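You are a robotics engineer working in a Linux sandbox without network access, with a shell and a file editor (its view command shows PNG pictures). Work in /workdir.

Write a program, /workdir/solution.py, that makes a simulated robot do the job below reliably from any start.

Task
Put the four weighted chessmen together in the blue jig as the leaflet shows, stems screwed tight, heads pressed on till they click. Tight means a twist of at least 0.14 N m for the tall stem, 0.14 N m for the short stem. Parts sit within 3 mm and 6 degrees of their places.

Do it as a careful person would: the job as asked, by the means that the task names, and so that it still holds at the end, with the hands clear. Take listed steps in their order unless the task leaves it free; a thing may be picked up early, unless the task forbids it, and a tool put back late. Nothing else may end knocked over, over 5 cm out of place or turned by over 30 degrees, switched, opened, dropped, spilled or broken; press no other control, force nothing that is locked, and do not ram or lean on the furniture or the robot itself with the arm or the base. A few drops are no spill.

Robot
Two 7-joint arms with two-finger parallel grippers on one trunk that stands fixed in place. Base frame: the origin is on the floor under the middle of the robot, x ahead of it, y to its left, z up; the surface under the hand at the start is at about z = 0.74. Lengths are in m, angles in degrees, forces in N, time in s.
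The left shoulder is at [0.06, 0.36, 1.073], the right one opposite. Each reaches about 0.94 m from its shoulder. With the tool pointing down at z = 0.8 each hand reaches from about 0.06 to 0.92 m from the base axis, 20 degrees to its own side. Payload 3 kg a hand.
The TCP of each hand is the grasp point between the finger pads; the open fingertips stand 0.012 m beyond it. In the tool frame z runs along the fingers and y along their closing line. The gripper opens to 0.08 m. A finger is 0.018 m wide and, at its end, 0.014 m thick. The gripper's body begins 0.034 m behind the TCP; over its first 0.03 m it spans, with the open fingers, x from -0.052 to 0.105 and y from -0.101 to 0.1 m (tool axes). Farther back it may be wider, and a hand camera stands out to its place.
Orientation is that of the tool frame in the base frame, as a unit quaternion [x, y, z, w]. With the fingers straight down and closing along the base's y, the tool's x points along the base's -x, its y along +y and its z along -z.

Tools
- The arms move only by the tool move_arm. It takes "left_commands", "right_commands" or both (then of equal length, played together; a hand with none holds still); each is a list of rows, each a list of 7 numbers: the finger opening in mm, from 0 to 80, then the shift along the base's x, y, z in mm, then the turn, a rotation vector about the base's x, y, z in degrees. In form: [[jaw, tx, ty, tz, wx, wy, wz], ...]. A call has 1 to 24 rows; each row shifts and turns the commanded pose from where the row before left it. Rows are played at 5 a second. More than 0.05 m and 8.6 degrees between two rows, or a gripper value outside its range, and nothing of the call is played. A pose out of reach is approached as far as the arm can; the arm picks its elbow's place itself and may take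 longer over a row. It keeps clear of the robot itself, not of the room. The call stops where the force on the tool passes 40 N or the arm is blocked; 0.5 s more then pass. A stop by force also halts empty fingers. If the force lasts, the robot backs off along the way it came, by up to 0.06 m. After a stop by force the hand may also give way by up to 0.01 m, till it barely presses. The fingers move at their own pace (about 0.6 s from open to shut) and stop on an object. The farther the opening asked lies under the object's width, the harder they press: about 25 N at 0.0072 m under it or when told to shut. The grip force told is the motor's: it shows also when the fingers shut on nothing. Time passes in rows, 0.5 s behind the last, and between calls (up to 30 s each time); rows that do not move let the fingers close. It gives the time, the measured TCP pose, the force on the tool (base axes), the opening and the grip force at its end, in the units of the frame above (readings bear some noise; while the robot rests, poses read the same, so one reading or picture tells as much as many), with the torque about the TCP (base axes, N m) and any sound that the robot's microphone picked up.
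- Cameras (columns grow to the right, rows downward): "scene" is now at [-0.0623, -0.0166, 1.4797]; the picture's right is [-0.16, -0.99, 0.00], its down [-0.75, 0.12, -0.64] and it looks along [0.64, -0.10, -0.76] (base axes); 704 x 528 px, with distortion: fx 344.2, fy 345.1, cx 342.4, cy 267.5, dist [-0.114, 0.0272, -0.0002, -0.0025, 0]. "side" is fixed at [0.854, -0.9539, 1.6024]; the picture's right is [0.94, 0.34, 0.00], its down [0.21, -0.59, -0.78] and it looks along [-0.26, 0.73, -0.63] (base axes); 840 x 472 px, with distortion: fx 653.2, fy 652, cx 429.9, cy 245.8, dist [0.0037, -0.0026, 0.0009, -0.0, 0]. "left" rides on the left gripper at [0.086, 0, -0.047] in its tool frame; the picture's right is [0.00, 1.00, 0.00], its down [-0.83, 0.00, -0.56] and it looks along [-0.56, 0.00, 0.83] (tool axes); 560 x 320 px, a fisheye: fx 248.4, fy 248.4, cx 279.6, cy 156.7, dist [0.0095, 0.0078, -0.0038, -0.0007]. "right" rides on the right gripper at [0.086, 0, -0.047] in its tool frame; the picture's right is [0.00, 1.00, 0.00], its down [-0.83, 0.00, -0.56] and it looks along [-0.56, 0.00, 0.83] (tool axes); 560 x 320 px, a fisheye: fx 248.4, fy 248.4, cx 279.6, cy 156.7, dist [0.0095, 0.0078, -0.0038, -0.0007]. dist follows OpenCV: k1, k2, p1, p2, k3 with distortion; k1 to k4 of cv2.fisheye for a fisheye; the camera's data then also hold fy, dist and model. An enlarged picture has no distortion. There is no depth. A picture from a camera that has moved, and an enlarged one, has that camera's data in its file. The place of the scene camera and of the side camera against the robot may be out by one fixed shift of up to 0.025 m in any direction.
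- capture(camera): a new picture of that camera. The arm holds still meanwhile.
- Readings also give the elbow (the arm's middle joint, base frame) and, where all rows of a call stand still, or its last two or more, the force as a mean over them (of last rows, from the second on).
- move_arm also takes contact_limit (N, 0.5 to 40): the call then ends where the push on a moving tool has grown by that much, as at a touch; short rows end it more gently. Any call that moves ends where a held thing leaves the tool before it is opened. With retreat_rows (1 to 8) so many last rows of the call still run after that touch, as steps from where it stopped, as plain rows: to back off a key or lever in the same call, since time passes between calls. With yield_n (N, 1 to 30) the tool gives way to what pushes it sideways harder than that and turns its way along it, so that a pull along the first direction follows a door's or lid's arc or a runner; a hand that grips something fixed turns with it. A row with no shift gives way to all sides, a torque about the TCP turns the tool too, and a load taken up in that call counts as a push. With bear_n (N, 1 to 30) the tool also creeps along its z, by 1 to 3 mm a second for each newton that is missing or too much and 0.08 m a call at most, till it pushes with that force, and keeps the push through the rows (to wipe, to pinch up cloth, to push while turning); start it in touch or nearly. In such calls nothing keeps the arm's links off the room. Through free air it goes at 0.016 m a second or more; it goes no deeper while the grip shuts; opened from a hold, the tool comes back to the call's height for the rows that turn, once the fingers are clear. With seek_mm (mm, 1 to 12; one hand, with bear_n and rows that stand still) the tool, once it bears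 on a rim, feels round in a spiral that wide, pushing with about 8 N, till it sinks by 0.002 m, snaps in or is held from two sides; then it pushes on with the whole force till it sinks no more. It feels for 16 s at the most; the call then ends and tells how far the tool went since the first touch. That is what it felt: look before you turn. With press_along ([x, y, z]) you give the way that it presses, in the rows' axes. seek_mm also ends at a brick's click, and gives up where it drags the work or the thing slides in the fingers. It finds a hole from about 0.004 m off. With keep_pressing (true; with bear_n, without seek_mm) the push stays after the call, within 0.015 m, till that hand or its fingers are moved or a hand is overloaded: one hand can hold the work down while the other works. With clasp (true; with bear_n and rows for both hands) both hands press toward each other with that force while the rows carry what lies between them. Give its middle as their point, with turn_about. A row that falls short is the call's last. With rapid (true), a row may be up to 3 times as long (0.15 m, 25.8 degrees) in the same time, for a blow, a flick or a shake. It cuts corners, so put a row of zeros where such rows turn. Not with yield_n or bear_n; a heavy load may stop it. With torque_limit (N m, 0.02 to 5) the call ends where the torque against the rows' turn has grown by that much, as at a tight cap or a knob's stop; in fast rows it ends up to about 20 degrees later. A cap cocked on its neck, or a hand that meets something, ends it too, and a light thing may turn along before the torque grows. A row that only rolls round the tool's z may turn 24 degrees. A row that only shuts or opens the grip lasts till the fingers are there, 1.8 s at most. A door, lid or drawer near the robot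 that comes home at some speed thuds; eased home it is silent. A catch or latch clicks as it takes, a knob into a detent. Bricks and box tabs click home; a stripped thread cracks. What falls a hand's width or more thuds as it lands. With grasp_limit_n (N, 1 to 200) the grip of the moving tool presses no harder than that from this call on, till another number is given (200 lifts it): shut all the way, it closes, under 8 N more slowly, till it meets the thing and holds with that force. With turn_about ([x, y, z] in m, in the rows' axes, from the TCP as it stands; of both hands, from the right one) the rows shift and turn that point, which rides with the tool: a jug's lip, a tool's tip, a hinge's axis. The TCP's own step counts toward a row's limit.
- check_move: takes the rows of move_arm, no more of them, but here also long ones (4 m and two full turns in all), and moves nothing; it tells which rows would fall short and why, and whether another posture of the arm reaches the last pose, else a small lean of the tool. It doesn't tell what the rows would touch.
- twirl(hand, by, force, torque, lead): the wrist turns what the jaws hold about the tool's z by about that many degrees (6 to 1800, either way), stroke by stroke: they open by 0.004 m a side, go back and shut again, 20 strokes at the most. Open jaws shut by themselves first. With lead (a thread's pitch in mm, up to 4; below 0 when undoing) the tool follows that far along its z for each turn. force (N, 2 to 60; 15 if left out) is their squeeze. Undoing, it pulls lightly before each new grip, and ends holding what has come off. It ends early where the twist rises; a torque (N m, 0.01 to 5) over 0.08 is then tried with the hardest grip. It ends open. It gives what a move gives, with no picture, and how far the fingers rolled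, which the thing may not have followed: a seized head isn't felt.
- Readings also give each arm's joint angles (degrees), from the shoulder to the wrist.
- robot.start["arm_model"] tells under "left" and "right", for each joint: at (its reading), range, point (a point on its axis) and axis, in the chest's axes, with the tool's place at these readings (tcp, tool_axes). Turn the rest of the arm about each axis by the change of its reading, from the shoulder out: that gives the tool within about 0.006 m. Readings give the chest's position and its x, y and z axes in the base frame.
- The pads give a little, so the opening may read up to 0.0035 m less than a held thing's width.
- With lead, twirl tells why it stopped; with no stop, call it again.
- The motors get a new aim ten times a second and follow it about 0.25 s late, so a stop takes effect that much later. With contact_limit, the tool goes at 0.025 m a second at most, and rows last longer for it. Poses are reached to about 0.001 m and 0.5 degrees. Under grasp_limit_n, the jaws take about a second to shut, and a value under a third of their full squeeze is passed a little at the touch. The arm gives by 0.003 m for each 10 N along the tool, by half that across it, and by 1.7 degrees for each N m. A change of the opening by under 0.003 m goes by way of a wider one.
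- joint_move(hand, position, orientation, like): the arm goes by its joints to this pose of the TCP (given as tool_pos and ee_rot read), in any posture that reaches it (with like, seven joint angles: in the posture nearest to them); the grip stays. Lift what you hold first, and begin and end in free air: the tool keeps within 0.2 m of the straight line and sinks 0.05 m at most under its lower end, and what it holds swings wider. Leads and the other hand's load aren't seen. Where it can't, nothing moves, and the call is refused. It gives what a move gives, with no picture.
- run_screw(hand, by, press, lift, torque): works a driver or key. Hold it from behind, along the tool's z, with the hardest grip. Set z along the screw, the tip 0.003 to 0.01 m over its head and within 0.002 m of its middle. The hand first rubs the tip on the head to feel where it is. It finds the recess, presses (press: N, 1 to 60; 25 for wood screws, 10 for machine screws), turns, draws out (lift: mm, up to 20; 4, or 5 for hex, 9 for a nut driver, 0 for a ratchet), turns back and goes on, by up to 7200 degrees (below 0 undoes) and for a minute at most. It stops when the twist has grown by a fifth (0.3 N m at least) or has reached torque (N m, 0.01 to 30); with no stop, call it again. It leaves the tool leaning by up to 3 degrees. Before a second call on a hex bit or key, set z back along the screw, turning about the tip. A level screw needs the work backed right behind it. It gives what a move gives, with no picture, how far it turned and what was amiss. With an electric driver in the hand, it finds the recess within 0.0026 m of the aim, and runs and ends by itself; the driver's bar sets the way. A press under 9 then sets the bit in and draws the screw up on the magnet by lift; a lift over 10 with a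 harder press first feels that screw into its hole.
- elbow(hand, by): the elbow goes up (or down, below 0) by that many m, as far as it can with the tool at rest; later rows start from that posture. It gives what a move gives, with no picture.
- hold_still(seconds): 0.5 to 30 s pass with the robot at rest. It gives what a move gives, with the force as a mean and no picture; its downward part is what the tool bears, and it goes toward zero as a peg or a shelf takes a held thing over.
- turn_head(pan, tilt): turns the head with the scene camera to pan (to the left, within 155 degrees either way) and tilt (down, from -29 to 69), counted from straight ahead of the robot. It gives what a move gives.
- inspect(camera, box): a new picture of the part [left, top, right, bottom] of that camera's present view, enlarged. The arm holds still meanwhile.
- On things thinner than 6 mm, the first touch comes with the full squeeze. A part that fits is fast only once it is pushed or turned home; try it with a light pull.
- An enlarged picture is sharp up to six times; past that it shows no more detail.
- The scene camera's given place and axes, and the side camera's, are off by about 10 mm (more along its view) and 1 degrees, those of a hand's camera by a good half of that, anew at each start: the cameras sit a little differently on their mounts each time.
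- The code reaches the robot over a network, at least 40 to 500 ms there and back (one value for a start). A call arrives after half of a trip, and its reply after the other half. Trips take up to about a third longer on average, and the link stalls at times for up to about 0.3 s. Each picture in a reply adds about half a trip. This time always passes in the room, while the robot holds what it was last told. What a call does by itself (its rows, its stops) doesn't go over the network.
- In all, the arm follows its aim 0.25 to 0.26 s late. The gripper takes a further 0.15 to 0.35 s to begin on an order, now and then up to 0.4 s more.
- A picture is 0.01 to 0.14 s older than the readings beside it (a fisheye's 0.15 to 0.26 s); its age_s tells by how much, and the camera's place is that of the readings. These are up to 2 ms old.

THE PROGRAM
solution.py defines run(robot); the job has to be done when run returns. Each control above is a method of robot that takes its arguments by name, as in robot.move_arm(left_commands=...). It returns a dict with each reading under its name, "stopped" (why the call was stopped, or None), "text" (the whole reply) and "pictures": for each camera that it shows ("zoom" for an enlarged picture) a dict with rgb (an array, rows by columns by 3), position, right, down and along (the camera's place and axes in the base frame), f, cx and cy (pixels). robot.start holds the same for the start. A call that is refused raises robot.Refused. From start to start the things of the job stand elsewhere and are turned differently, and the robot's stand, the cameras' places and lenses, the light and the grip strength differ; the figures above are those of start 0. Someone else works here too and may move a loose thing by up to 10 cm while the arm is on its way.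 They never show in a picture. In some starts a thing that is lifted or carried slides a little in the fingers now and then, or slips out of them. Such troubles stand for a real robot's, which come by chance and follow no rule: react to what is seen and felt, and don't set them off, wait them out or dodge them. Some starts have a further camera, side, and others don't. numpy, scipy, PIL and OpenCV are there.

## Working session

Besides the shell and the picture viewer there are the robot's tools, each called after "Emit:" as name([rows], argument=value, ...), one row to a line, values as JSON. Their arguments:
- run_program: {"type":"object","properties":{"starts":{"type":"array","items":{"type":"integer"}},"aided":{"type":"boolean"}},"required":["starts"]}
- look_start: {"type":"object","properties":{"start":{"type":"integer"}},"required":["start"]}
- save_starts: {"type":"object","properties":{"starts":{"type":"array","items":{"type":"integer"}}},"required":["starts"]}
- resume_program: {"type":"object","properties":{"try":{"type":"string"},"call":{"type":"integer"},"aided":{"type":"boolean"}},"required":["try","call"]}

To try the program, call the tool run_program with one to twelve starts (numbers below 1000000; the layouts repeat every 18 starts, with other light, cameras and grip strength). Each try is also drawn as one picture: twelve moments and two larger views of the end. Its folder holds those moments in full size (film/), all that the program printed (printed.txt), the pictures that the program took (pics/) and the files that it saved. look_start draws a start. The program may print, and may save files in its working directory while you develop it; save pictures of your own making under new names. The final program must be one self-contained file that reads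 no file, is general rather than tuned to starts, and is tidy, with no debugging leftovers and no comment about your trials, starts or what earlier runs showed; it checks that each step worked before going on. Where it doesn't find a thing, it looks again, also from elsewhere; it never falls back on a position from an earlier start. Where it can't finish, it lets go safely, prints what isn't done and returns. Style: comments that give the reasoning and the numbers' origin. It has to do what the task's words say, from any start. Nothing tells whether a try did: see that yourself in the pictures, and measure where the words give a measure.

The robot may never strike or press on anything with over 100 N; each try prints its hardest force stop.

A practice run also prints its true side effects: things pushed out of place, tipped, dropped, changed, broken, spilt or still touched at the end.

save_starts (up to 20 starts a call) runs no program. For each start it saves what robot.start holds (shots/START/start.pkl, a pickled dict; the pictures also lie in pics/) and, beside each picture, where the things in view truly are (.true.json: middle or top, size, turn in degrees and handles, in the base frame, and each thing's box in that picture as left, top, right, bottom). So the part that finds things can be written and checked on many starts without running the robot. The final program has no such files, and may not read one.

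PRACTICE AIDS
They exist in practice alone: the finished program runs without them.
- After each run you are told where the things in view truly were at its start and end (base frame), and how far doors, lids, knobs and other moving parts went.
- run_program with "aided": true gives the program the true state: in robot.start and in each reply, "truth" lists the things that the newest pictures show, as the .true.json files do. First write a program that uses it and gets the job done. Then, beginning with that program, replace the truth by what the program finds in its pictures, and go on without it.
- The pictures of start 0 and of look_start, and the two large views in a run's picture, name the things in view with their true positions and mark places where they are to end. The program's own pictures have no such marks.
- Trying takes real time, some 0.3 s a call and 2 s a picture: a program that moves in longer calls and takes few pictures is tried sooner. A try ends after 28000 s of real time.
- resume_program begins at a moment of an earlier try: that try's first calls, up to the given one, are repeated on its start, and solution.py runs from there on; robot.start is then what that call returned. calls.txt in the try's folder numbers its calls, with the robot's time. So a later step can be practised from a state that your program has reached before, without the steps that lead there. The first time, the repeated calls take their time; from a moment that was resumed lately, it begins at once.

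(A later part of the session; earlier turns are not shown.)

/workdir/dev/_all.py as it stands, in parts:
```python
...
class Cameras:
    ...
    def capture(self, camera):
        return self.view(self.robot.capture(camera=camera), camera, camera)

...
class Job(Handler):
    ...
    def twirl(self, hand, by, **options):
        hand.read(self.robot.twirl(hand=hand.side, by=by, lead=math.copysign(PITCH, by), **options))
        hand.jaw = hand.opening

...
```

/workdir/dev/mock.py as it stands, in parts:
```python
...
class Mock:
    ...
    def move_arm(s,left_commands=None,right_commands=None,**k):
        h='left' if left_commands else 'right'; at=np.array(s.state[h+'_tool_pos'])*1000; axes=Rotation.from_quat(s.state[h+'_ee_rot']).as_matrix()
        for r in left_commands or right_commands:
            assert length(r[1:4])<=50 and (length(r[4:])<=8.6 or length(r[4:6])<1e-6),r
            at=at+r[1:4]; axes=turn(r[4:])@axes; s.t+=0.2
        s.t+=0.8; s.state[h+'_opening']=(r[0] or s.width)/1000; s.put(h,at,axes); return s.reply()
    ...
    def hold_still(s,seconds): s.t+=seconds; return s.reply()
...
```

```bash
cd /workdir/data/014; sed -n 555,590p 2/log.txt | cut -c1-260; echo; sed -n 570,600p 4/log.txt | cut -c1-260
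```

```text
1110.1   . r [643.9 -62.1 834.7  89.8  -0.2] F [ 0.9 -0.2  0.5] Tz 0.03 o 13.8 q [ 19. 102. -52.] 
1111.2   . r [643.9 -62.1 834.7  89.8  -0.2] F [ 0.3  0.1 -0.3] Tz 0.0 o 13.8 q [ 19. 102. -52.] 
1112.2   . r [643.9 -62.1 834.7  89.8  -0.2] F [ 0.3  0.4 -0.5] Tz 0.0 o 13.8 q [ 19. 102. -52.] 
1113.3   . r [643.  -62.1 834.5  89.8  -0.2] F [-0.9 -0.4 -0.5] Tz 0.03 o 13.8 q [ 19. 102. -52.] 
1115.4   . r [643.2 -62.4 828.8  89.8  -0.2] F [ 0.  -0.2  0.4] Tz 0.0 o 13.8 q [ 19. 102. -52.] ["stopped in row 6 (right hand): the force on the tool changed by as much as was asked; the commanded pose now lies on the row's line, as far along as t"]
1115.4 touched at 3.69 [-0.4 -0.6]
1126.0   . r [646.2 -59.7 825.5  90.5  -0.2] F [-0.5 -0.3  1.5] Tz -0.02 o 13.8 q [ 19. 100. -53.] ['the right tool went since the first touch: [0.0029, 0.0023, -0.0032]', 'stopped in row 2 (right hand): it sank and bears again, or is held from two sides; the 
1126.0 sought to 0.4 [1.4 2. ]
1128.9   . r [646.4 -62.1 824.2 -29.7  -0.2] F [-2.7 -4.4  3.9] Tz 0.02 o 13.8 q [ -4. 102.  54.] 
1179.0   . r [644.  -62.6 822.8 -30.3   0.2] F [-0.2 -0.7 -0.3] Tz 0.03 o 23.3 q [ -3. 103.  55.] ['fingers rolled: 720.0', 'strokes: 5']
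1215.9   . r [643.2 -62.3 822.   19.3   1.1] F [-1.1 -0.1  1.5] Tz 0.02 o 24.1 q [  7. 104.  11.] ['fingers rolled: 306.0', 'strokes: 4', 'stopped: the twist at the wrist rose to the torque asked for']
1217.3   . r [643.3 -62.2 822.5  19.5   1.1] F [-0.7 -1.   3.8] Tz 0.04 o 38.0 q [  7. 104.  11.] 
1218.6   . r [642.1 -61.6 834.5  19.3   1. ] F [ 0.3  0.4 -0.8] Tz -0.01 o 38.0 q [  6. 104.  12.] 
1221.9   . r [644.6 -63.  837.3 112.4  -0.1] F [-0.2 -0.1 -1.2] Tz -0.03 o 38.0 q [ 24. 102. -72.] 
1223.1   . r [643.9 -61.6 836.9 112.3   0.1] F [-0.4  0.2 -1. ] Tz 0.06 o 38.0 q [ 24. 102. -72.] 
1224.5   . r [644.  -61.6 836.6 111.8   0.1] F [-0.1  0.2 -0.8] Tz -0.02 o 14.0 q [ 24. 102. -72.] 
1225.9   . r [644.  -61.6 836.6 111.8   0.1] F [0.2 0.4 0.2] Tz -0.01 o 14.0 q [ 24. 102. -72.] 
1227.3   . r [644.  -61.6 836.6 111.8   0.1] F [-0.1  0.4 -0.5] Tz -0.01 o 14.0 q [ 24. 102. -72.] 
1228.6   . r [644.  -61.6 836.6 111.8   0.1] F [ 0.5  0.3 -0.4] Tz -0.02 o 14.0 q [ 24. 102. -72.] 
1230.3   . r [643.8 -61.7 836.2 111.    0.1] F [-0.1  0.   0.1] Tz 0.03 o 14.0 q [ 24. 102. -71.] 
1231.9   . r [643.9 -61.  836.7 110.    0.1] F [ 0.9 -0.9  0. ] Tz 0.03 o 14.0 q [ 23. 102. -70.] 
1233.6   . r [643.9 -61.  836.5 109.    0.1] F [0.1 0.3 0.4] Tz -0.02 o 13.9 q [ 23. 102. -69.] 
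1235.3   . r [643.9 -61.1 837.  108.1   0.1] F [-0.1 -0.2 -0.3] Tz 0.03 o 13.9 q [ 23. 102. -68.] 
1236.9   . r [643.9 -61.1 836.8 107.1   0. ] F [ 0.8 -0.2  0.6] Tz -0.01 o 13.9 q [ 23. 102. -67.] 
1238.6   . r [643.9 -61.1 836.5 106.1   0.1] F [-0.4  0.3  0.7] Tz -0.01 o 13.9 q [ 23. 102. -66.] 
1240.2   . r [643.9 -61.1 836.2 105.1   0. ] F [-0.8  0.1  0. ] Tz -0.05 o 13.6 q [ 22. 102. -66.] 
1241.9   . r [644.  -61.3 836.2 104.2   0.1] F [ 0.7 -0.4 -0.7] Tz 0.02 o 13.6 q [ 22. 102. -65.] 
1243.7   . r [644.  -61.3 836.9 103.2   0.1] F [-0.2 -0.5 -0.1] Tz -0.01 o 13.6 q [ 22. 102. -64.] 
1245.3   . r [644.  -61.3 836.6 102.2   0.1] F [-0.3  0.3  0.4] Tz 0.02 o 13.5 q [ 22. 102. -63.] 
1247.0   . r [644.  -61.3 836.3 101.2   0.1] F [ 1.6 -0.1  0. ] Tz 0.0 o 13.5 q [ 22. 102. -62.] 
1248.7   . r [644.1 -60.6 836.2 100.2   0.1] F [-0.4  0.2  0. ] Tz -0.04 o 13.5 q [ 22. 102. -61.] 
1250.1   . r [644.1 -60.6 836.1 100.2   0.1] F [-0.3 -0.7  0.1] Tz 0.0 o 13.5 q [ 22. 102. -61.] 
1251.4   . r [644.1 -60.6 836.1 100.2   0.1] F [0.2 0.5 0.3] Tz 0.01 o 13.5 q [ 22. 102. -61.] 
1252.8   . r [644.1 -60.6 836.1 100.2   0.1] F [-0.3 -0.1  0.1] Tz 0.0 o 13.5 q [ 22. 102. -61.] 
1252.8 twist 0.02 -0.01
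1254.2   . r [644.  -60.5 837.2 100.2   0.1] F [-0.5  0.4 -0.7] Tz 0.02 o 37.4 q [ 22. 102. -61.] 

1091.4   . r [594.6 -61.8 822.9  25.5  -0.7] F [-0.4 -0.1  2. ] Tz 0.02 o 38.2 q [  9. 113.   7.] 
1092.3   . r [594.  -62.5 833.4  25.7  -0.7] F [ 0.3  0.7 -1.2] Tz -0.05 o 38.2 q [  8. 113.   8.] 
1095.4   . r [594.8 -60.2 837.6 114.   -0.3] F [ 0.4  0.4 -1. ] Tz -0.03 o 38.2 q [ 24. 112. -70.] 
1096.3   . r [593.8 -60.7 836.7 114.2   0.2] F [ 0.1 -0.1 -0.5] Tz 0.0 o 38.2 q [ 25. 113. -71.] 
1097.2   . r [593.6 -62.1 835.6 114.2   0.2] F [-0.3  0.1 -1.7] Tz 0.01 o 38.2 q [ 25. 113. -71.] 
1098.1   . r [593.5 -62.  835.7 114.2   0.2] F [-0.7  1.2 -1.2] Tz 0.02 o 38.2 q [ 25. 113. -71.] 
1098.9   . r [594.7 -60.9 836.3 114.2   0.2] F [-0.6  0.1 -1.5] Tz 0.0 o 38.2 q [ 25. 113. -71.] 
1099.8   . r [594.2 -60.7 835.2 114.2   0.2] F [ 0.  -0.6 -0.7] Tz -0.03 o 38.2 q [ 25. 113. -71.] 
1100.7   . r [594.4 -60.8 835.3 114.2   0.2] F [ 0.8 -0.6 -0.8] Tz 0.0 o 38.2 q [ 25. 113. -71.] 
1101.5   . r [593.5 -60.7 835.9 114.2   0.2] F [ 0.3  0.6 -0.2] Tz 0.0 o 38.2 q [ 25. 113. -71.] 
1102.4   . r [594.3 -61.8 835.6 114.2   0.2] F [ 0.3 -0.1 -1.4] Tz -0.01 o 38.2 q [ 25. 113. -71.] 
1103.6   . r [594.2 -61.7 835.7 114.2   0.2] F [-0.8  0.5  0.1] Tz 0.01 o 14.1 q [ 25. 113. -71.] 
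1104.8   . r [594.2 -61.7 836.1 114.2   0.2] F [-0.1  1.2  0. ] Tz 0.02 o 14.0 q [ 25. 113. -71.] 
1105.9   . r [594.3 -61.8 836.  114.2   0.2] F [ 0.2 -1.  -0.2] Tz -0.01 o 14.0 q [ 25. 113. -71.] 
1107.1   . r [594.3 -61.7 836.1 114.2   0.2] F [ 0.8  0.3 -0.1] Tz 0.01 o 14.0 q [ 25. 113. -71.] 
1108.5   . r [593.2 -62.2 835.8 113.2   0.2] F [-0.6  0.2  1. ] Tz 0.01 o 14.0 q [ 24. 113. -70.] 
1110.0   . r [593.2 -62.3 836.1 112.2   0.2] F [ 0.5 -0.6  0.2] Tz 0.02 o 14.0 q [ 24. 113. -69.] 
1111.5   . r [593.2 -62.3 835.7 111.3   0.2] F [-0.3 -0.4 -0.1] Tz 0.01 o 14.0 q [ 24. 113. -68.] 
1113.0   . r [593.3 -62.  836.3 110.4   0.2] F [ 0.  -0.5 -0.1] Tz 0.02 o 14.0 q [ 24. 113. -68.] 
1114.4   . r [593.3 -61.3 835.9 109.    0.1] F [ 0.  -0.5 -0.4] Tz -0.01 o 14.0 q [ 24. 113. -66.] 
1115.9   . r [593.2 -61.3 835.6 108.    0.1] F [ 0.4  0.  -0.2] Tz -0.03 o 14.0 q [ 24. 113. -65.] 
1117.4   . r [593.4 -61.5 835.3 107.    0.1] F [ 0.3  0.8 -0.1] Tz 0.01 o 14.0 q [ 23. 113. -64.] 
1118.8   . r [593.4 -61.6 834.9 106.3   0.1] F [-0.5 -0.2  0.7] Tz -0.03 o 14.0 q [ 23. 113. -64.] 
1120.3   . r [593.4 -61.6 835.7 105.1   0.1] F [ 0.5  0.4 -0.5] Tz 0.03 o 14.0 q [ 23. 113. -63.] 
1121.8   . r [593.6 -61.3 836.1 104.1   0.1] F [-0.3 -0.7  0.4] Tz 0.04 o 14.0 q [ 23. 113. -62.] 
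1123.2   . r [593.6 -61.3 836.4 103.1   0.1] F [ 0.5 -0.6 -1.2] Tz 0.02 o 14.0 q [ 23. 113. -61.] 
1124.7   . r [593.6 -61.3 836.1 102.2   0.1] F [-0.8 -0.3 -0.4] Tz 0.0 o 14.0 q [ 22. 113. -60.] 
1125.9   . r [593.6 -61.3 836.1 102.2   0.1] F [-0.3  0.5 -1.2] Tz -0.01 o 14.0 q [ 22. 113. -60.] 
1127.0   . r [593.6 -61.4 836.1 102.2   0.1] F [-0.1  0.1 -0.1] Tz -0.02 o 14.0 q [ 22. 113. -60.] 
1128.2   . r [593.6 -61.3 836.1 102.2   0.1] F [-1.4 -1.   1. ] Tz 0.01 o 14.0 q [ 22. 113. -60.] 
1128.2 twist -0.01 0.01
```

```bash
cd /workdir/data/014; sed -n 428,455p 8/log.txt | cut -c1-260; echo; sed -n 520,547p 16/log.txt | cut -c1-260; echo;  sed -n 718,745p 16/log.txt | cut -c1-260
```

```text
 819.1 touched at -0.16 [1.3 1.1]
 821.9   . r [ 594.3 -137.8  807.   -15.4    0.1] F [-0.3  0.8  2.4] Tz 0.05 o 14.1 q [ -7. 120.  33.] 
 872.3   . r [ 593.7 -137.5  803.3  -15.9   -0.2] F [ 0.4 -0.1 -0.4] Tz 0.01 o 23.7 q [ -7. 120.  34.] ['fingers rolled: 720.0', 'strokes: 6']
 909.4   . r [ 593.9 -137.1  802.    29.5   -0.1] F [0.2 0.  1.4] Tz 0.01 o 24.6 q [  1. 120.  -5.] ['fingers rolled: 310.0', 'strokes: 5', 'stopped: the twist at the wrist rose to the torque asked for']
 910.6   . r [ 593.9 -137.   802.4   29.5   -0.2] F [0.7 0.5 1.5] Tz -0.02 o 37.5 q [  1. 120.  -5.] 
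 911.6   . r [ 593.9 -137.6  815.1   29.7   -0.1] F [-0.5  0.  -1.5] Tz -0.02 o 37.5 q [  2. 121.  -6.] 
 914.4   . r [ 593.9 -138.1  815.8  108.    -0.3] F [-0.1 -0.1 -0.1] Tz -0.04 o 37.5 q [ 17. 120. -74.] 
 915.9   . r [ 593.9 -137.7  815.8  107.7   -0.3] F [-0.2 -0.3 -0.7] Tz 0.01 o 14.5 q [ 17. 120. -74.] 
 917.2   . r [ 593.9 -137.7  815.8  107.7   -0.3] F [0.6 0.3 0.4] Tz -0.01 o 14.5 q [ 17. 120. -74.] 
 918.5   . r [ 593.9 -137.7  815.8  107.7   -0.3] F [0.4 0.1 0.2] Tz 0.03 o 14.5 q [ 17. 120. -74.] 
 920.0   . r [ 593.9 -137.7  815.8  107.7   -0.3] F [-0.5 -0.2 -0.4] Tz -0.01 o 14.5 q [ 17. 120. -74.] 
 921.6   . r [ 593.9 -137.8  816.   106.7   -0.3] F [ 0.5 -0.1 -0.5] Tz -0.02 o 14.4 q [ 16. 120. -73.] 
 923.4   . r [ 593.9 -137.8  815.8  105.7   -0.3] F [-0.7  0.6 -1.4] Tz 0.0 o 14.4 q [ 16. 120. -72.] 
 925.1   . r [ 593.9 -137.7  815.6  104.7   -0.3] F [-0.4  0.1  0.7] Tz 0.02 o 14.4 q [ 16. 120. -71.] 
 926.7   . r [ 594.  -138.8  816.5  103.6   -0.3] F [-0.1  0.2 -0.4] Tz 0.01 o 14.4 q [ 16. 120. -70.] 
 928.3   . r [ 594.  -138.4  816.1  102.8   -0.3] F [0.9 0.5 0.1] Tz 0.02 o 14.4 q [ 16. 120. -70.] 
 930.0   . r [ 594.1 -138.7  815.9  101.8   -0.3] F [-1.2  0.4  0.4] Tz 0.01 o 14.4 q [ 16. 120. -69.] 
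 931.6   . r [ 594.1 -138.7  815.8  100.8   -0.3] F [ 0.8 -0.3 -0.2] Tz 0.01 o 14.4 q [ 15. 120. -68.] 
 933.3   . r [ 594.1 -138.7  815.6   99.8   -0.3] F [-0.8 -0.1  0. ] Tz 0.0 o 14.4 q [ 15. 120. -67.] 
 934.9   . r [ 594.1 -138.8  816.4   98.8   -0.3] F [0.2 0.3 0. ] Tz 0.02 o 14.4 q [ 15. 120. -66.] 
 936.5   . r [ 594.1 -137.8  816.1   97.4   -0.3] F [ 0.3 -0.9  0.2] Tz 0.0 o 14.4 q [ 15. 120. -65.] 
 938.1   . r [ 594.2 -137.8  815.8   96.6   -0.3] F [-0.3 -0.8 -0.9] Tz -0.04 o 14.4 q [ 15. 120. -64.] 
 939.7   . r [ 594.4 -137.6  816.8   95.6   -0.3] F [ 0.   0.  -0.1] Tz -0.02 o 14.4 q [ 14. 120. -63.] 
 941.1   . r [ 594.4 -137.6  816.8   95.6   -0.3] F [-1.2  0.3  0.7] Tz 0.0 o 14.4 q [ 14. 120. -63.] 
 942.4   . r [ 594.4 -137.6  816.8   95.6   -0.3] F [-0.3  1.2 -0.1] Tz -0.04 o 14.4 q [ 14. 120. -63.] 
 943.7   . r [ 594.4 -137.6  816.8   95.6   -0.3] F [-1.   0.1  0.1] Tz -0.03 o 14.4 q [ 14. 120. -63.] 
 943.7 twist -0.03 0.0
 945.3   . r [ 594.3 -137.6  816.5   95.6   -0.3] F [ 0.3  0.7 -0.6] Tz 0.04 o 38.5 q [ 14. 120. -63.] 

1022.0   . r [ 593.7 -188.7  802.5  -21.3   -0.9] F [ 0.  -0.8 -0.3] Tz 0.0 o 24.5 q [ -1. 124.  36.] ['fingers rolled: 332.0', 'strokes: 4', 'stopped: the twist at the wrist rose to the torque asked for']
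1023.1   . r [ 593.7 -188.7  802.5  -21.3   -0.9] F [ 0.2 -0.8 -0.3] Tz 0.02 o 37.8 q [ -1. 124.  36.] 
1024.2   . r [ 593.4 -188.6  816.1  -21.4   -1.1] F [-0.3 -0.2  0.5] Tz 0.0 o 37.8 q [ -2. 124.  37.] 
1028.1   . r [ 593.4 -188.8  816.1  103.4    0.3] F [ 0.3 -0.2  1. ] Tz -0.01 o 37.8 q [ 22. 124. -72.] 
1029.1   . r [ 593.4 -189.1  816.   102.7   -0.1] F [ 0.9  0.2 -0.4] Tz 0.01 o 37.8 q [ 21. 124. -71.] 
1030.1   . r [ 593.5 -187.2  816.   103.1    0.3] F [-0.5  0.3  0.3] Tz -0.02 o 37.8 q [ 21. 124. -72.] 
1031.0   . r [ 593.4 -187.9  816.2  103.     0.2] F [-0.6  0.  -0.9] Tz 0.01 o 37.8 q [ 21. 124. -72.] 
1032.1   . r [ 593.3 -188.   816.4  103.     0. ] F [ 0.1 -0.7  0.7] Tz -0.03 o 21.0 q [ 21. 124. -71.] 
1033.3   . r [ 593.3 -187.9  816.4  103.1    0. ] F [-0.1 -0.7  1.3] Tz 0.01 o 21.0 q [ 21. 124. -72.] 
1034.7   . r [ 593.3 -187.9  816.4  103.     0. ] F [0.1 0.1 0. ] Tz 0.01 o 21.0 q [ 21. 124. -72.] 
1036.0   . r [ 593.3 -187.9  816.4  103.1    0. ] F [ 0.8 -0.5  0.9] Tz 0.0 o 21.0 q [ 21. 124. -72.] 
1037.5   . r [ 593.4 -188.   816.4  102.1    0. ] F [ 0.  -0.3 -0.3] Tz 0.03 o 21.0 q [ 21. 124. -70.] 
1039.0   . r [ 593.5 -188.   816.4  101.1   -0. ] F [ 1.6  0.2 -0.8] Tz 0.02 o 21.0 q [ 21. 124. -70.] 
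1040.5   . r [ 593.4 -187.9  816.4  100.1    0. ] F [2.6 0.2 0.3] Tz 0.18 o 21.0 q [ 20. 124. -69.] 
1042.1   . r [ 593.6 -187.7  816.3   99.2   -0. ] F [0.3 0.1 2.9] Tz 0.23 o 21.0 q [ 20. 124. -68.] 
1043.7   . r [ 593.7 -187.5  816.2   98.1   -0. ] F [ 0.4 -0.5  2.2] Tz 0.22 o 21.0 q [ 20. 124. -67.] 
1045.2   . r [ 593.4 -187.5  816.3   97.2   -0. ] F [ 2.7 -0.7  2.3] Tz 0.21 o 21.0 q [ 20. 124. -66.] 
1046.7   . r [ 593.5 -187.3  816.2   96.    -0. ] F [ 1.1 -0.8  2.2] Tz 0.17 o 21.0 q [ 20. 124. -65.] 
1048.3   . r [ 593.5 -187.7  816.2   95.3    0.1] F [1.5 0.9 2.6] Tz 0.16 o 21.0 q [ 20. 124. -65.] 
1049.8   . r [ 593.6 -187.5  816.2   94.1    0.1] F [1.1 0.6 2.7] Tz 0.13 o 21.0 q [ 19. 124. -64.] 
1051.4   . r [ 593.7 -187.3  816.1   93.2    0.1] F [ 1.3 -1.5  2.2] Tz 0.17 o 20.9 q [ 19. 124. -63.] 
1052.9   . r [ 593.6 -187.6  816.1   92.3    0.1] F [0.2 0.6 2.7] Tz 0.13 o 20.9 q [ 19. 124. -62.] 
1054.4   . r [ 593.8 -188.1  816.2   90.9    0.2] F [-0.1  2.5  1. ] Tz 0.14 o 20.8 q [ 19. 124. -61.] 
1055.7   . r [ 593.8 -188.2  816.3   90.9    0.2] F [0.9 0.4 0.8] Tz 0.13 o 20.8 q [ 19. 124. -61.] 
1056.9   . r [ 593.8 -188.3  816.3   90.9    0.2] F [-0.5  0.9  1. ] Tz 0.13 o 20.8 q [ 19. 124. -61.] 
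1058.2   . r [ 593.8 -188.3  816.3   90.9    0.2] F [0.3 0.  0.9] Tz 0.1 o 20.8 q [ 19. 124. -61.] 
1058.2 twist 0.11 0.01
1059.5   . r [ 593.8 -188.2  815.5   90.9    0.2] F [-0.2  0.1 -0.1] Tz 0.0 o 37.5 q [ 19. 124. -61.] 

1406.5   . r [ 594.4 -112.2  823.6  -30.3   -0.4] F [-1.2  0.5  5.5] Tz 0.02 o 14.5 q [ -9. 118.  49.] 
1455.0   . r [ 594.7 -111.7  823.6  -30.4   -1.2] F [-0.4 -0.3 -0.2] Tz -0.01 o 24.6 q [ -7. 118.  50.] ['fingers rolled: 720.0', 'strokes: 5']
1507.1   . r [ 594.7 -112.5  823.1  -30.3   -1.7] F [-1.1  0.4 -0.1] Tz 0.03 o 24.5 q [ -6. 118.  49.] ['fingers rolled: 720.0', 'strokes: 5']
1508.4   . r [ 594.7 -112.4  823.6  -30.3   -1.7] F [-0.2 -1.3  1.8] Tz 0.04 o 37.5 q [ -6. 118.  49.] 
1509.3   . r [ 594.1 -113.2  836.1  -30.3   -1.7] F [0.1 0.4 0.8] Tz -0.04 o 37.5 q [ -6. 118.  49.] 
1513.7   . r [ 594.6 -110.4  835.   109.9    0.4] F [0.2 0.  0. ] Tz -0.01 o 37.5 q [ 19. 118. -74.] 
1514.7   . r [ 593.5 -111.8  834.9  109.5   -0.2] F [ 0.4 -0.8  0.2] Tz 0.02 o 37.5 q [ 19. 118. -74.] 
1516.2   . r [ 593.5 -111.8  834.9  109.7   -0.2] F [-0.3 -1.5  0.6] Tz 0.02 o 0.2 q [ 19. 118. -74.] 
1517.5   . r [ 593.5 -111.8  834.9  109.7   -0.2] F [-0.6  0.1  0.1] Tz 0.0 o 0.2 q [ 19. 118. -74.] 
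1518.8   . r [ 593.5 -111.8  834.9  109.7   -0.2] F [-0.5  0.4 -0.5] Tz 0.01 o 0.2 q [ 19. 118. -74.] 
1520.0   . r [ 593.5 -111.8  834.9  109.7   -0.2] F [0.1 0.5 0.3] Tz -0.02 o 0.2 q [ 19. 118. -74.] 
1521.5   . r [ 593.5 -112.   834.8  108.8   -0.2] F [ 0.   0.3 -0.5] Tz -0.02 o 0.2 q [ 18. 118. -73.] 
1523.1   . r [ 593.5 -112.   834.8  107.8   -0.2] F [-0.3  0.2 -0.5] Tz -0.03 o 0.2 q [ 18. 118. -72.] 
1524.7   . r [ 593.5 -112.   834.8  106.8   -0.2] F [ 0.1  0.  -0.1] Tz 0.01 o 0.2 q [ 18. 118. -71.] 
1526.3   . r [ 593.5 -112.   834.8  105.8   -0.3] F [ 0.3 -0.3  0. ] Tz 0.02 o 0.2 q [ 18. 118. -70.] 
1527.8   . r [ 593.5 -112.   834.8  104.8   -0.2] F [0.5 0.2 0. ] Tz 0.04 o 0.2 q [ 18. 118. -69.] 
1529.3   . r [ 593.5 -112.   834.8  103.8   -0.2] F [ 0.1 -0.5  0.7] Tz 0.01 o 0.2 q [ 18. 119. -68.] 
1530.9   . r [ 593.5 -112.   834.8  102.8   -0.2] F [-0.1  0.3  0.6] Tz 0.01 o 0.2 q [ 17. 119. -68.] 
1532.4   . r [ 593.5 -112.   834.8  101.8   -0.2] F [-0.7 -1.   0.2] Tz -0.01 o 0.2 q [ 17. 119. -67.] 
1533.9   . r [ 593.5 -112.   834.8  100.9   -0.2] F [-0.1  0.   1.3] Tz -0.01 o 0.2 q [ 17. 119. -66.] 
1535.5   . r [ 593.5 -112.   834.8   99.8   -0.2] F [-0.4 -0.2 -0.5] Tz -0.04 o 0.2 q [ 17. 119. -65.] 
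1537.1   . r [ 593.5 -112.2  835.6   98.8   -0.2] F [ 1.  -0.8  0.2] Tz -0.03 o 0.2 q [ 17. 119. -64.] 
1538.6   . r [ 593.6 -112.2  835.7   97.9   -0.2] F [ 0.7 -0.2 -0.1] Tz -0.01 o 0.2 q [ 17. 119. -63.] 
1539.9   . r [ 593.5 -112.2  835.6   97.9   -0.2] F [-0.9 -0.3  0.3] Tz 0.01 o 0.2 q [ 17. 119. -63.] 
1541.1   . r [ 593.5 -112.2  835.6   97.9   -0.2] F [ 0.3 -0.1 -0.4] Tz 0.01 o 0.2 q [ 17. 119. -63.] 
1542.3   . r [ 593.6 -112.2  835.6   97.9   -0.2] F [-0.5  0.3  0. ] Tz 0.03 o 0.2 q [ 17. 119. -63.] 
1542.3 twist 0.02 -0.0
1543.7   . r [ 593.6 -112.2  835.6   97.9   -0.2] F [0.4 0.  0.3] Tz 0.0 o 38.3 q [ 17. 119. -63.] 
```

```bash
cd /workdir/runs; ls | tail -20; ls 014_start8; grep -n "twirl" 014_start8/calls.txt | cut -c1-200; grep -n "twirl" 014_start2/calls.txt | cut -c1-200
```

```text
012_start12
012_start15
012_start16
012_start17
012_start2
012_start3
012_start6
012_start8
013_start0
013_start10
013_start15
013_start8
014_start1
014_start12
014_start16
014_start17
014_start2
014_start4
014_start5
014_start8
calls.txt
data.pkl
film
film.png
log.txt
pics
printed.txt
solution.py
419:419 711.4 s twirl
420:420 748.5 s twirl
471:471 872.3 s twirl
472:472 909.4 s twirl
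496:496 989.0 s twirl
497:497 1039.3 s twirl
526:526 1125.6 s twirl
527:527 1175.8 s twirl
500:500 847.3 s twirl
501:501 884.1 s twirl
553:553 1009.2 s twirl
554:554 1045.9 s twirl
604:604 1179.0 s twirl
605:605 1215.9 s twirl
630:630 1278.6 s twirl
631:631 1281.0 s twirl
656:656 1322.1 s twirl
657:657 1324.6 s twirl
```

View /workdir/runs/014_start8/film.png

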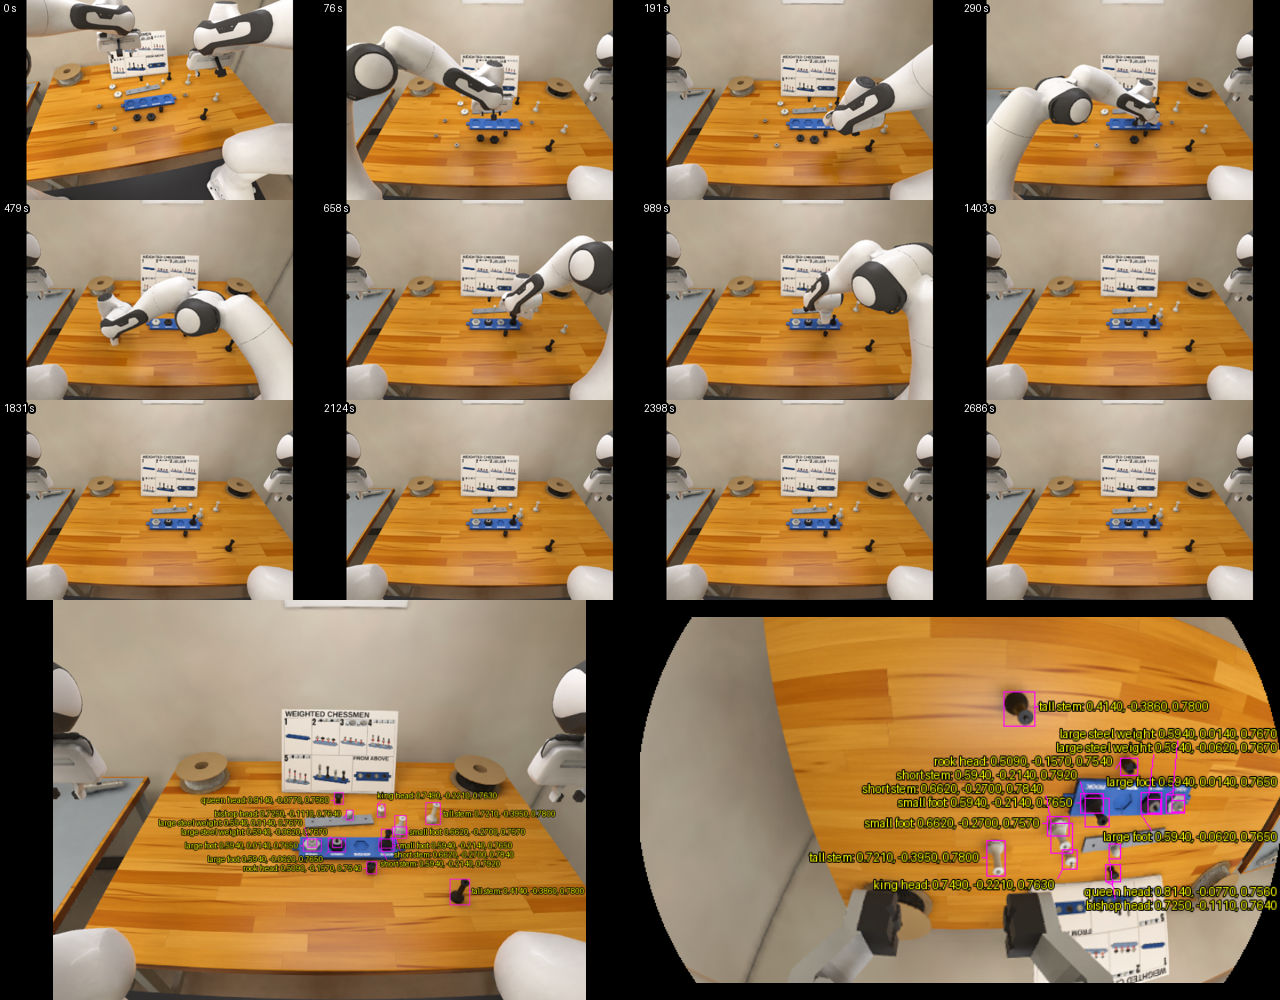

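```bash
cd /workdir/data/014; sed -n 405,432p 8/log.txt | cut -c1-300; sed -n 468,475p /workdir/runs/014_start8/calls.txt; ls /workdir/runs/014_start8/film; cat /workdir/dev/base.py | head -80
```

```text
 782.2   . r [ 594.  -215.   877.    97.4   -0.2] F [ 0.3 -0.8 -0.2] Tz -0.01 o 37.0 q [ 20. 127. -74.] 
 783.6   . r [ 593.9 -214.8  877.1   97.4   -0.2] F [-0.4  0.5 -0.7] Tz 0.02 o 37.0 q [ 20. 127. -74.] 
 783.6 at home black short stem pic 100 score 0.63 moved [-0.7  0.5 -0.8] [ 0.1 -0.1  0. ] true-found [ 1.1 -0.3 -1. ] yaw 56 tilt 0
 783.6 move white short stem [ 532.2 -519.4  741.3] right [ 532.2 -519.4  779.8  105.     0. ] cost 0.0 to [ 593.7 -138.2  763.3] 0.0
 790.0   . r [ 531.8 -518.4  854.9  105.     0.3] F [0.9 0.7 0.1] Tz 0.02 o 37.0 q [  12.  138. -120.] 
 791.3   . r [ 532.  -518.6  855.2  105.     0.1] F [0.  0.6 0.1] Tz 0.03 o 37.0 q [  12.  138. -119.] 
 791.3 locate white short stem pic 103 score 0.69 moved [-0.4  0.5  0. ] [0.1 0.1 0. ] true-found [ 1.2 -0.1 -1.8] yaw 180 tilt 0
 794.0   . r [ 531.8 -518.8  836.5  105.     0. ] F [0.5 0.5 0.4] Tz -0.03 o 37.0 q [  11.  138. -118.] 
 797.2   . r [ 531.  -518.6  781.3  105.     0. ] F [-0.4  0.6  0. ] Tz 0.02 o 37.0 q [   9.  136. -116.] 
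 798.2   . r [ 532.2 -518.9  780.2  105.     0. ] F [ 0.2 -0.5  0.2] Tz 0.01 o 37.0 q [   9.  136. -116.] 
 799.6   . r [ 532.2 -518.9  780.1  105.     0.2] F [ 0.3  0.6 -0.3] Tz 0.01 o 14.2 q [   8.  136. -116.] 
 799.6 gripped white short stem width 15.61 opening 14.2
 802.0   . r [ 531.5 -518.9  789.3  105.     0.1] F [ 0.3  0.4 -0.2] Tz -0.01 o 14.2 q [   9.  136. -116.] 
 806.8   . r [ 594.  -138.8  841.4  105.     0.1] F [-0.3  0.   0.5] Tz 0.0 o 14.1 q [ 18. 121. -73.] 
 808.1   . r [ 593.8 -139.3  841.3  105.     0.1] F [-0.2 -0.2 -0.2] Tz -0.01 o 14.1 q [ 18. 121. -73.] 
 808.1 in hand white short stem pic 105 score 0.54 moved [0. 0. 0.] [0. 0. 0.] true-found [-0.  -0.3 -1.1] yaw -180 tilt 0
 810.3   . r [ 593.7 -138.4  841.   105.     0.1] F [0.3 0.8 0.5] Tz -0.01 o 14.1 q [ 18. 121. -73.] 
 812.2   . r [ 594.1 -138.7  819.9  105.     0.1] F [ 0.3  0.  -0.1] Tz -0.02 o 14.1 q [ 17. 121. -72.] 
 813.3   . r [ 594.1 -138.8  818.6  105.     0.1] F [-0.1 -0.2 -0.1] Tz 0.02 o 14.1 q [ 16. 121. -72.] 
 814.6   . r [ 593.2 -137.7  817.8  105.    -0.1] F [-0.5  1.   0.6] Tz -0.02 o 14.1 q [ 16. 120. -72.] 
 815.6   . r [ 593.4 -138.9  817.8  105.    -0.1] F [-1.  -0.3 -0.6] Tz -0.04 o 14.1 q [ 16. 120. -72.] 
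 816.6   . r [ 593.9 -138.4  818.3  104.9    0.3] F [ 0.6 -0.1  1.2] Tz -0.03 o 14.1 q [ 17. 120. -72.] 
 819.1   . r [ 594.7 -137.9  807.8  104.9    0.3] F [0.5 0.7 1. ] Tz -0.02 o 14.1 q [ 16. 120. -72.] ["stopped in row 7 (right hand): the force on the tool changed by as much as was asked; the commanded pose now lies on the row's line, as far along as t"]
 819.1 touched at -0.16 [1.3 1.1]
 821.9   . r [ 594.3 -137.8  807.   -15.4    0.1] F [-0.3  0.8  2.4] Tz 0.05 o 14.1 q [ -7. 120.  33.] 
 872.3   . r [ 593.7 -137.5  803.3  -15.9   -0.2] F [ 0.4 -0.1 -0.4] Tz 0.01 o 23.7 q [ -7. 120.  34.] ['fingers rolled: 720.0', 'strokes: 6']
 909.4   . r [ 593.9 -137.1  802.    29.5   -0.1] F [0.2 0.  1.4] Tz 0.01 o 24.6 q [  1. 120.  -5.] ['fingers rolled: 310.0', 'strokes: 5', 'stopped: the twist at the wrist rose to the torque asked for']
 910.6   . r [ 593.9 -137.   802.4   29.5   -0.2] F [0.7 0.5 1.5] Tz -0.02 o 37.5 q [  1. 120.  -5.] 
468 816.6 s move_arm
469 819.1 s move_arm
470 821.9 s move_arm
471 872.3 s twirl
472 909.4 s twirl
473 910.6 s move_arm
474 911.6 s move_arm
475 914.4 s move_arm
00_0s.png
01_76s.png
02_191s.png
03_290s.png
04_479s.png
05_658s.png
06_989s.png
07_1403s.png
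08_1831s.png
09_2124s.png
10_2398s.png
11_2686s.png
import math, pickle
import numpy as np
import cv2
from scipy.spatial.transform import Rotation as Rot

DOWN = np.diag([-1.0, 1.0, -1.0])
def Rz(d): return Rot.from_euler('z', d, degrees=True).as_matrix()
def Ry(d): return Rot.from_euler('y', d, degrees=True).as_matrix()
def Rx(d): return Rot.from_euler('x', d, degrees=True).as_matrix()

class Bot:
    def __init__(s, robot):
        s.r = robot; s.last = robot.start
        s.jaw = {h: robot.start[h+'_opening']*1000 for h in ('left','right')}
    def pose(s, h):
        return np.array(s.last[h+'_tool_pos']), Rot.from_quat(s.last[h+'_ee_rot']).as_matrix()
    def call(s, name, **k):
        r = getattr(s.r, name)(**k)
        if 'left_tool_pos' in r: s.last = r
        return r
    def rows(s, h, p, R, jaw=None, step=0.04, ang=8.0):
        p0, R0 = s.pose(h)
        if jaw is not None: s.jaw[h] = jaw
        d = np.array(p) - p0
        w = Rot.from_matrix(R @ R0.T).as_rotvec(degrees=True)
        n = max(1, math.ceil(np.linalg.norm(d)/step), math.ceil(np.linalg.norm(w)/ang))
        return [[min(80,s.jaw[h]), *(d*1000/n), *(w/n)]]*n
    def go(s, h, p, R=None, jaw=None, step=0.04, **k):
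        if R is None: R = s.pose(h)[1]
        rows = s.rows(h, p, R, jaw, step)
        for i in range(0, len(rows), 24):
            r = s.call('move_arm', **{h+'_commands': [[float(x) for x in q] for q in rows[i:i+24]]}, **k)
            if r['stopped']: print('STOPPED', r['stopped']); break
        return r

def project(cam, P):
    P = np.atleast_2d(P) - np.array(cam['position'])
    X = P @ np.array([cam['right'], cam['down'], cam['along']]).T
    x, y = X[:,0]/X[:,2], X[:,1]/X[:,2]
    m = cam.get('model')
    if m == 'fisheye':
        r = np.hypot(x,y)+1e-12; t = np.arctan(r); k = cam['dist']
        td = t*(1+k[0]*t**2+k[1]*t**4+k[2]*t**6+k[3]*t**8)
        x, y = x*td/r, y*td/r
    elif m == 'radial':
        k1,k2,p1,p2,k3 = cam['dist']; r2 = x*x+y*y; g = 1+k1*r2+k2*r2**2+k3*r2**3
        x, y = x*g+2*p1*x*y+p2*(r2+2*x*x), y*g+p1*(r2+2*y*y)+2*p2*x*y
    return np.c_[cam['f']*x+cam['cx'], cam.get('fy',cam['f'])*y+cam['cy']]
```

```bash
cd /workdir; python3 -c "
from PIL import Image
im=Image.open('runs/014_start8/film/06_989s.png'); print(im.size)
w,h=im.size
im.crop((int(w*.42),int(h*.42),int(w*.78),int(h*.72))).resize((1200,750),Image.LANCZOS).save('pics/a.png')
"; ls runs/014_start2/film runs/014_start4/film runs/014_start16/film | tr '\n' ' '; sed -n 455,514p data/014/8/log.txt | cut -c1-220 | grep -v "o 14.[0-9] q" 
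```

```text
(640, 400)
runs/014_start16/film: 00_0s.png 01_75s.png 02_186s.png 03_343s.png 04_539s.png 05_729s.png 06_1038s.png 07_1455s.png 08_1863s.png 09_2075s.png 10_2411s.png 11_2721s.png  runs/014_start2/film: 00_0s.png 01_71s.png 02_158s.png 03_388s.png 04_566s.png 05_731s.png 06_1009s.png 07_1381s.png 08_1733s.png 09_2096s.png 10_2371s.png 11_2617s.png  runs/014_start4/film: 00_0s.png 01_48s.png 02_128s.png 03_241s.png 04_427s.png 05_573s.png 06_772s.png 07_930s.png 08_1372s.png 09_1695s.png 10_2097s.png 11_2278s.png  945.3   . r [ 594.3 -137.6  816.5   95.6   -0.3] F [ 0.3  0.7 -0.6] Tz 0.04 o 38.5 q [ 14. 120. -63.] 
 989.0   . r [ 593.1 -136.8  812.6  -85.1   -0.3] F [ 0.2  0.2 -1. ] Tz 0.02 o 24.9 q [-19. 120.  94.] ['fingers rolled: 720.0', 'strokes: 5']
1039.3   . r [ 592.2 -137.8  809.3  -86.8   -0.7] F [ 0.1  0.6 -0.6] Tz 0.0 o 24.9 q [-19. 120.  96.] ['fingers rolled: 720.0', 'strokes: 5']
1040.8   . r [ 592.2 -137.8  809.1  -86.8   -0.7] F [0.1 0.6 0.1] Tz 0.01 o 37.8 q [-19. 120.  96.] 
1041.7   . r [ 592.3 -137.1  816.9  -86.8   -0.6] F [ 0.6  0.4 -1. ] Tz 0.01 o 37.8 q [-19. 121.  96.] 
1047.3   . r [ 594.3 -136.9  816.3  108.    -0.2] F [-0.2  0.1 -0.6] Tz 0.0 o 37.8 q [ 18. 120. -74.] 
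1048.4   . r [ 594.8 -138.4  816.4  107.7   -0.2] F [-1.4  0.5 -0.9] Tz 0.02 o 37.8 q [ 18. 120. -74.] 
1049.4   . r [ 593.1 -138.3  817.1  107.7    0.5] F [-0.1  0.1 -0.1] Tz -0.01 o 37.8 q [ 18. 121. -74.] 
1050.4   . r [ 593.2 -138.4  816.3  107.6   -0.1] F [-0.1  0.   0.2] Tz -0.02 o 37.8 q [ 18. 120. -74.] 
1051.4   . r [ 594.2 -138.1  816.2  107.7   -0.1] F [ 0.3 -0.7 -1. ] Tz 0.03 o 37.8 q [ 18. 120. -74.] 
1052.5   . r [ 593.5 -138.   816.3  107.7   -0.2] F [-0.4  0.  -0.9] Tz -0.02 o 37.8 q [ 18. 120. -74.] 
1081.5 twist 0.01 0.01
1083.0   . r [ 593.4 -138.3  815.8   95.4   -0.1] F [ 0.1 -0.2  0. ] Tz 0.0 o 38.5 q [ 15. 120. -63.] 
1125.6   . r [ 593.6 -138.8  812.8  -85.7   -0.4] F [ 0.   0.2 -1. ] Tz -0.01 o 25.1 q [-20. 120.  95.] ['fingers rolled: 720.0', 'strokes: 5']
1175.8   . r [ 593.8 -139.3  808.9  -87.2   -0.7] F [-0.3  0.5 -0.4] Tz -0.03 o 25.1 q [-18. 120.  96.] ['fingers rolled: 720.0', 'strokes: 5']
1177.2   . r [ 593.8 -139.3  808.6  -87.2   -0.7] F [-0.9 -0.3 -0.6] Tz 0.01 o 38.0 q [-18. 120.  96.] 
1178.2   . r [ 593.7 -139.7  817.7  -87.2   -0.6] F [ 0.1  0.3 -1.7] Tz 0.0 o 38.0 q [-19. 121.  96.] 
1183.8   . r [ 593.5 -136.7  813.8  108.    -0. ] F [ 0.5 -0.3 -1.6] Tz 0.03 o 38.0 q [ 18. 120. -74.] 
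1184.8   . r [ 593.6 -137.9  815.5  107.8   -0.1] F [-0.4 -0.4 -0.7] Tz -0.01 o 38.0 q [ 18. 120. -74.] 
1213.7 twist -0.01 0.01
1215.2   . r [ 593.9 -137.6  816.2   95.8    0.1] F [ 0.5 -0.4  0.1] Tz 0.02 o 38.2 q [ 16. 120. -63.] 
1215.2 TROUBLE ('bishop', 2) the white short stem does not come tight
```

View /workdir/pics/a.png

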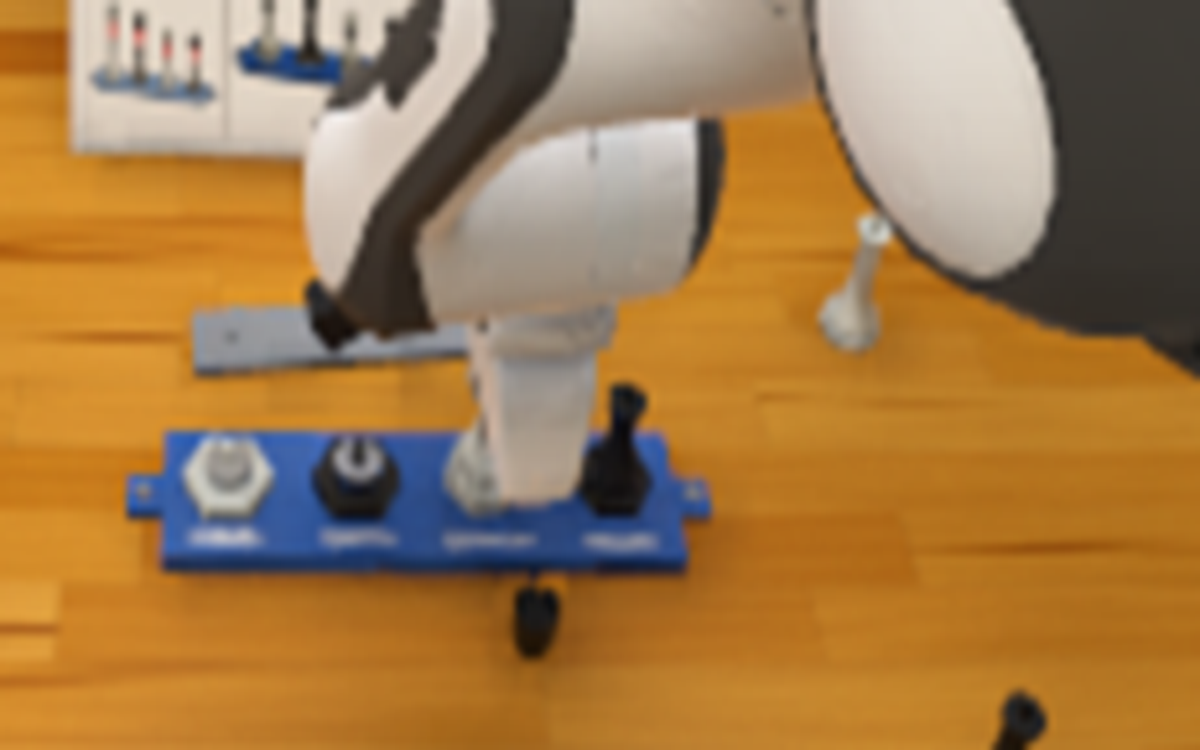

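```bash
cd /workdir; cat > solution.py <<'EOF'
import numpy as np
def run(robot):
    def show(tag, r):
        p = np.array(r['right_tool_pos']) * 1000
        robot.hold_still(seconds=0.5)
        c = robot.capture(camera='right')
        T = [(t['name'], (np.array(t['centre']) * 1000).round(1).tolist(), t['yaw'], t['tilt']) for t in c.get('truth', []) if np.hypot(*(np.array(t['centre'])[:2] * 1000 - p[:2])) < 45]
        extra = [l[:60] for l in r.get('text', '').split('\n') if l.startswith(('fingers', 'stopped', 'heard'))]
        print(tag, p.round(1), r['right_wrist_force'], round(r['right_opening'] * 1000, 1), T, extra)
    def move(*row, **k): return robot.move_arm(right_commands=[list(map(float, row))], **k)
    show('start', robot.hold_still(seconds=0.5))
    for i in range(4):
        show('twirl', robot.twirl(hand='right', by=720, lead=2, torque=0.17))
        show('open', move(38, 0, 0, 0, 0, 0, 0))
        show('rise', move(38, 0, 0, 13, 0, 0, 0))
        r = move(0, 0, 0, 0, 0, 0, 0); show('shut', r)
        if r['right_opening'] < 0.017:
            robot.inspect(camera='scene', box=[330, 280, 450, 370]); break
        move(38, 0, 0, 0, 0, 0, 0)
        move(38, 0, 0, -13, 0, 0, 0)
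        show('undo', robot.twirl(hand='right', by=-200, lead=-2, force=60))
EOF
```

```text
(no output)
```

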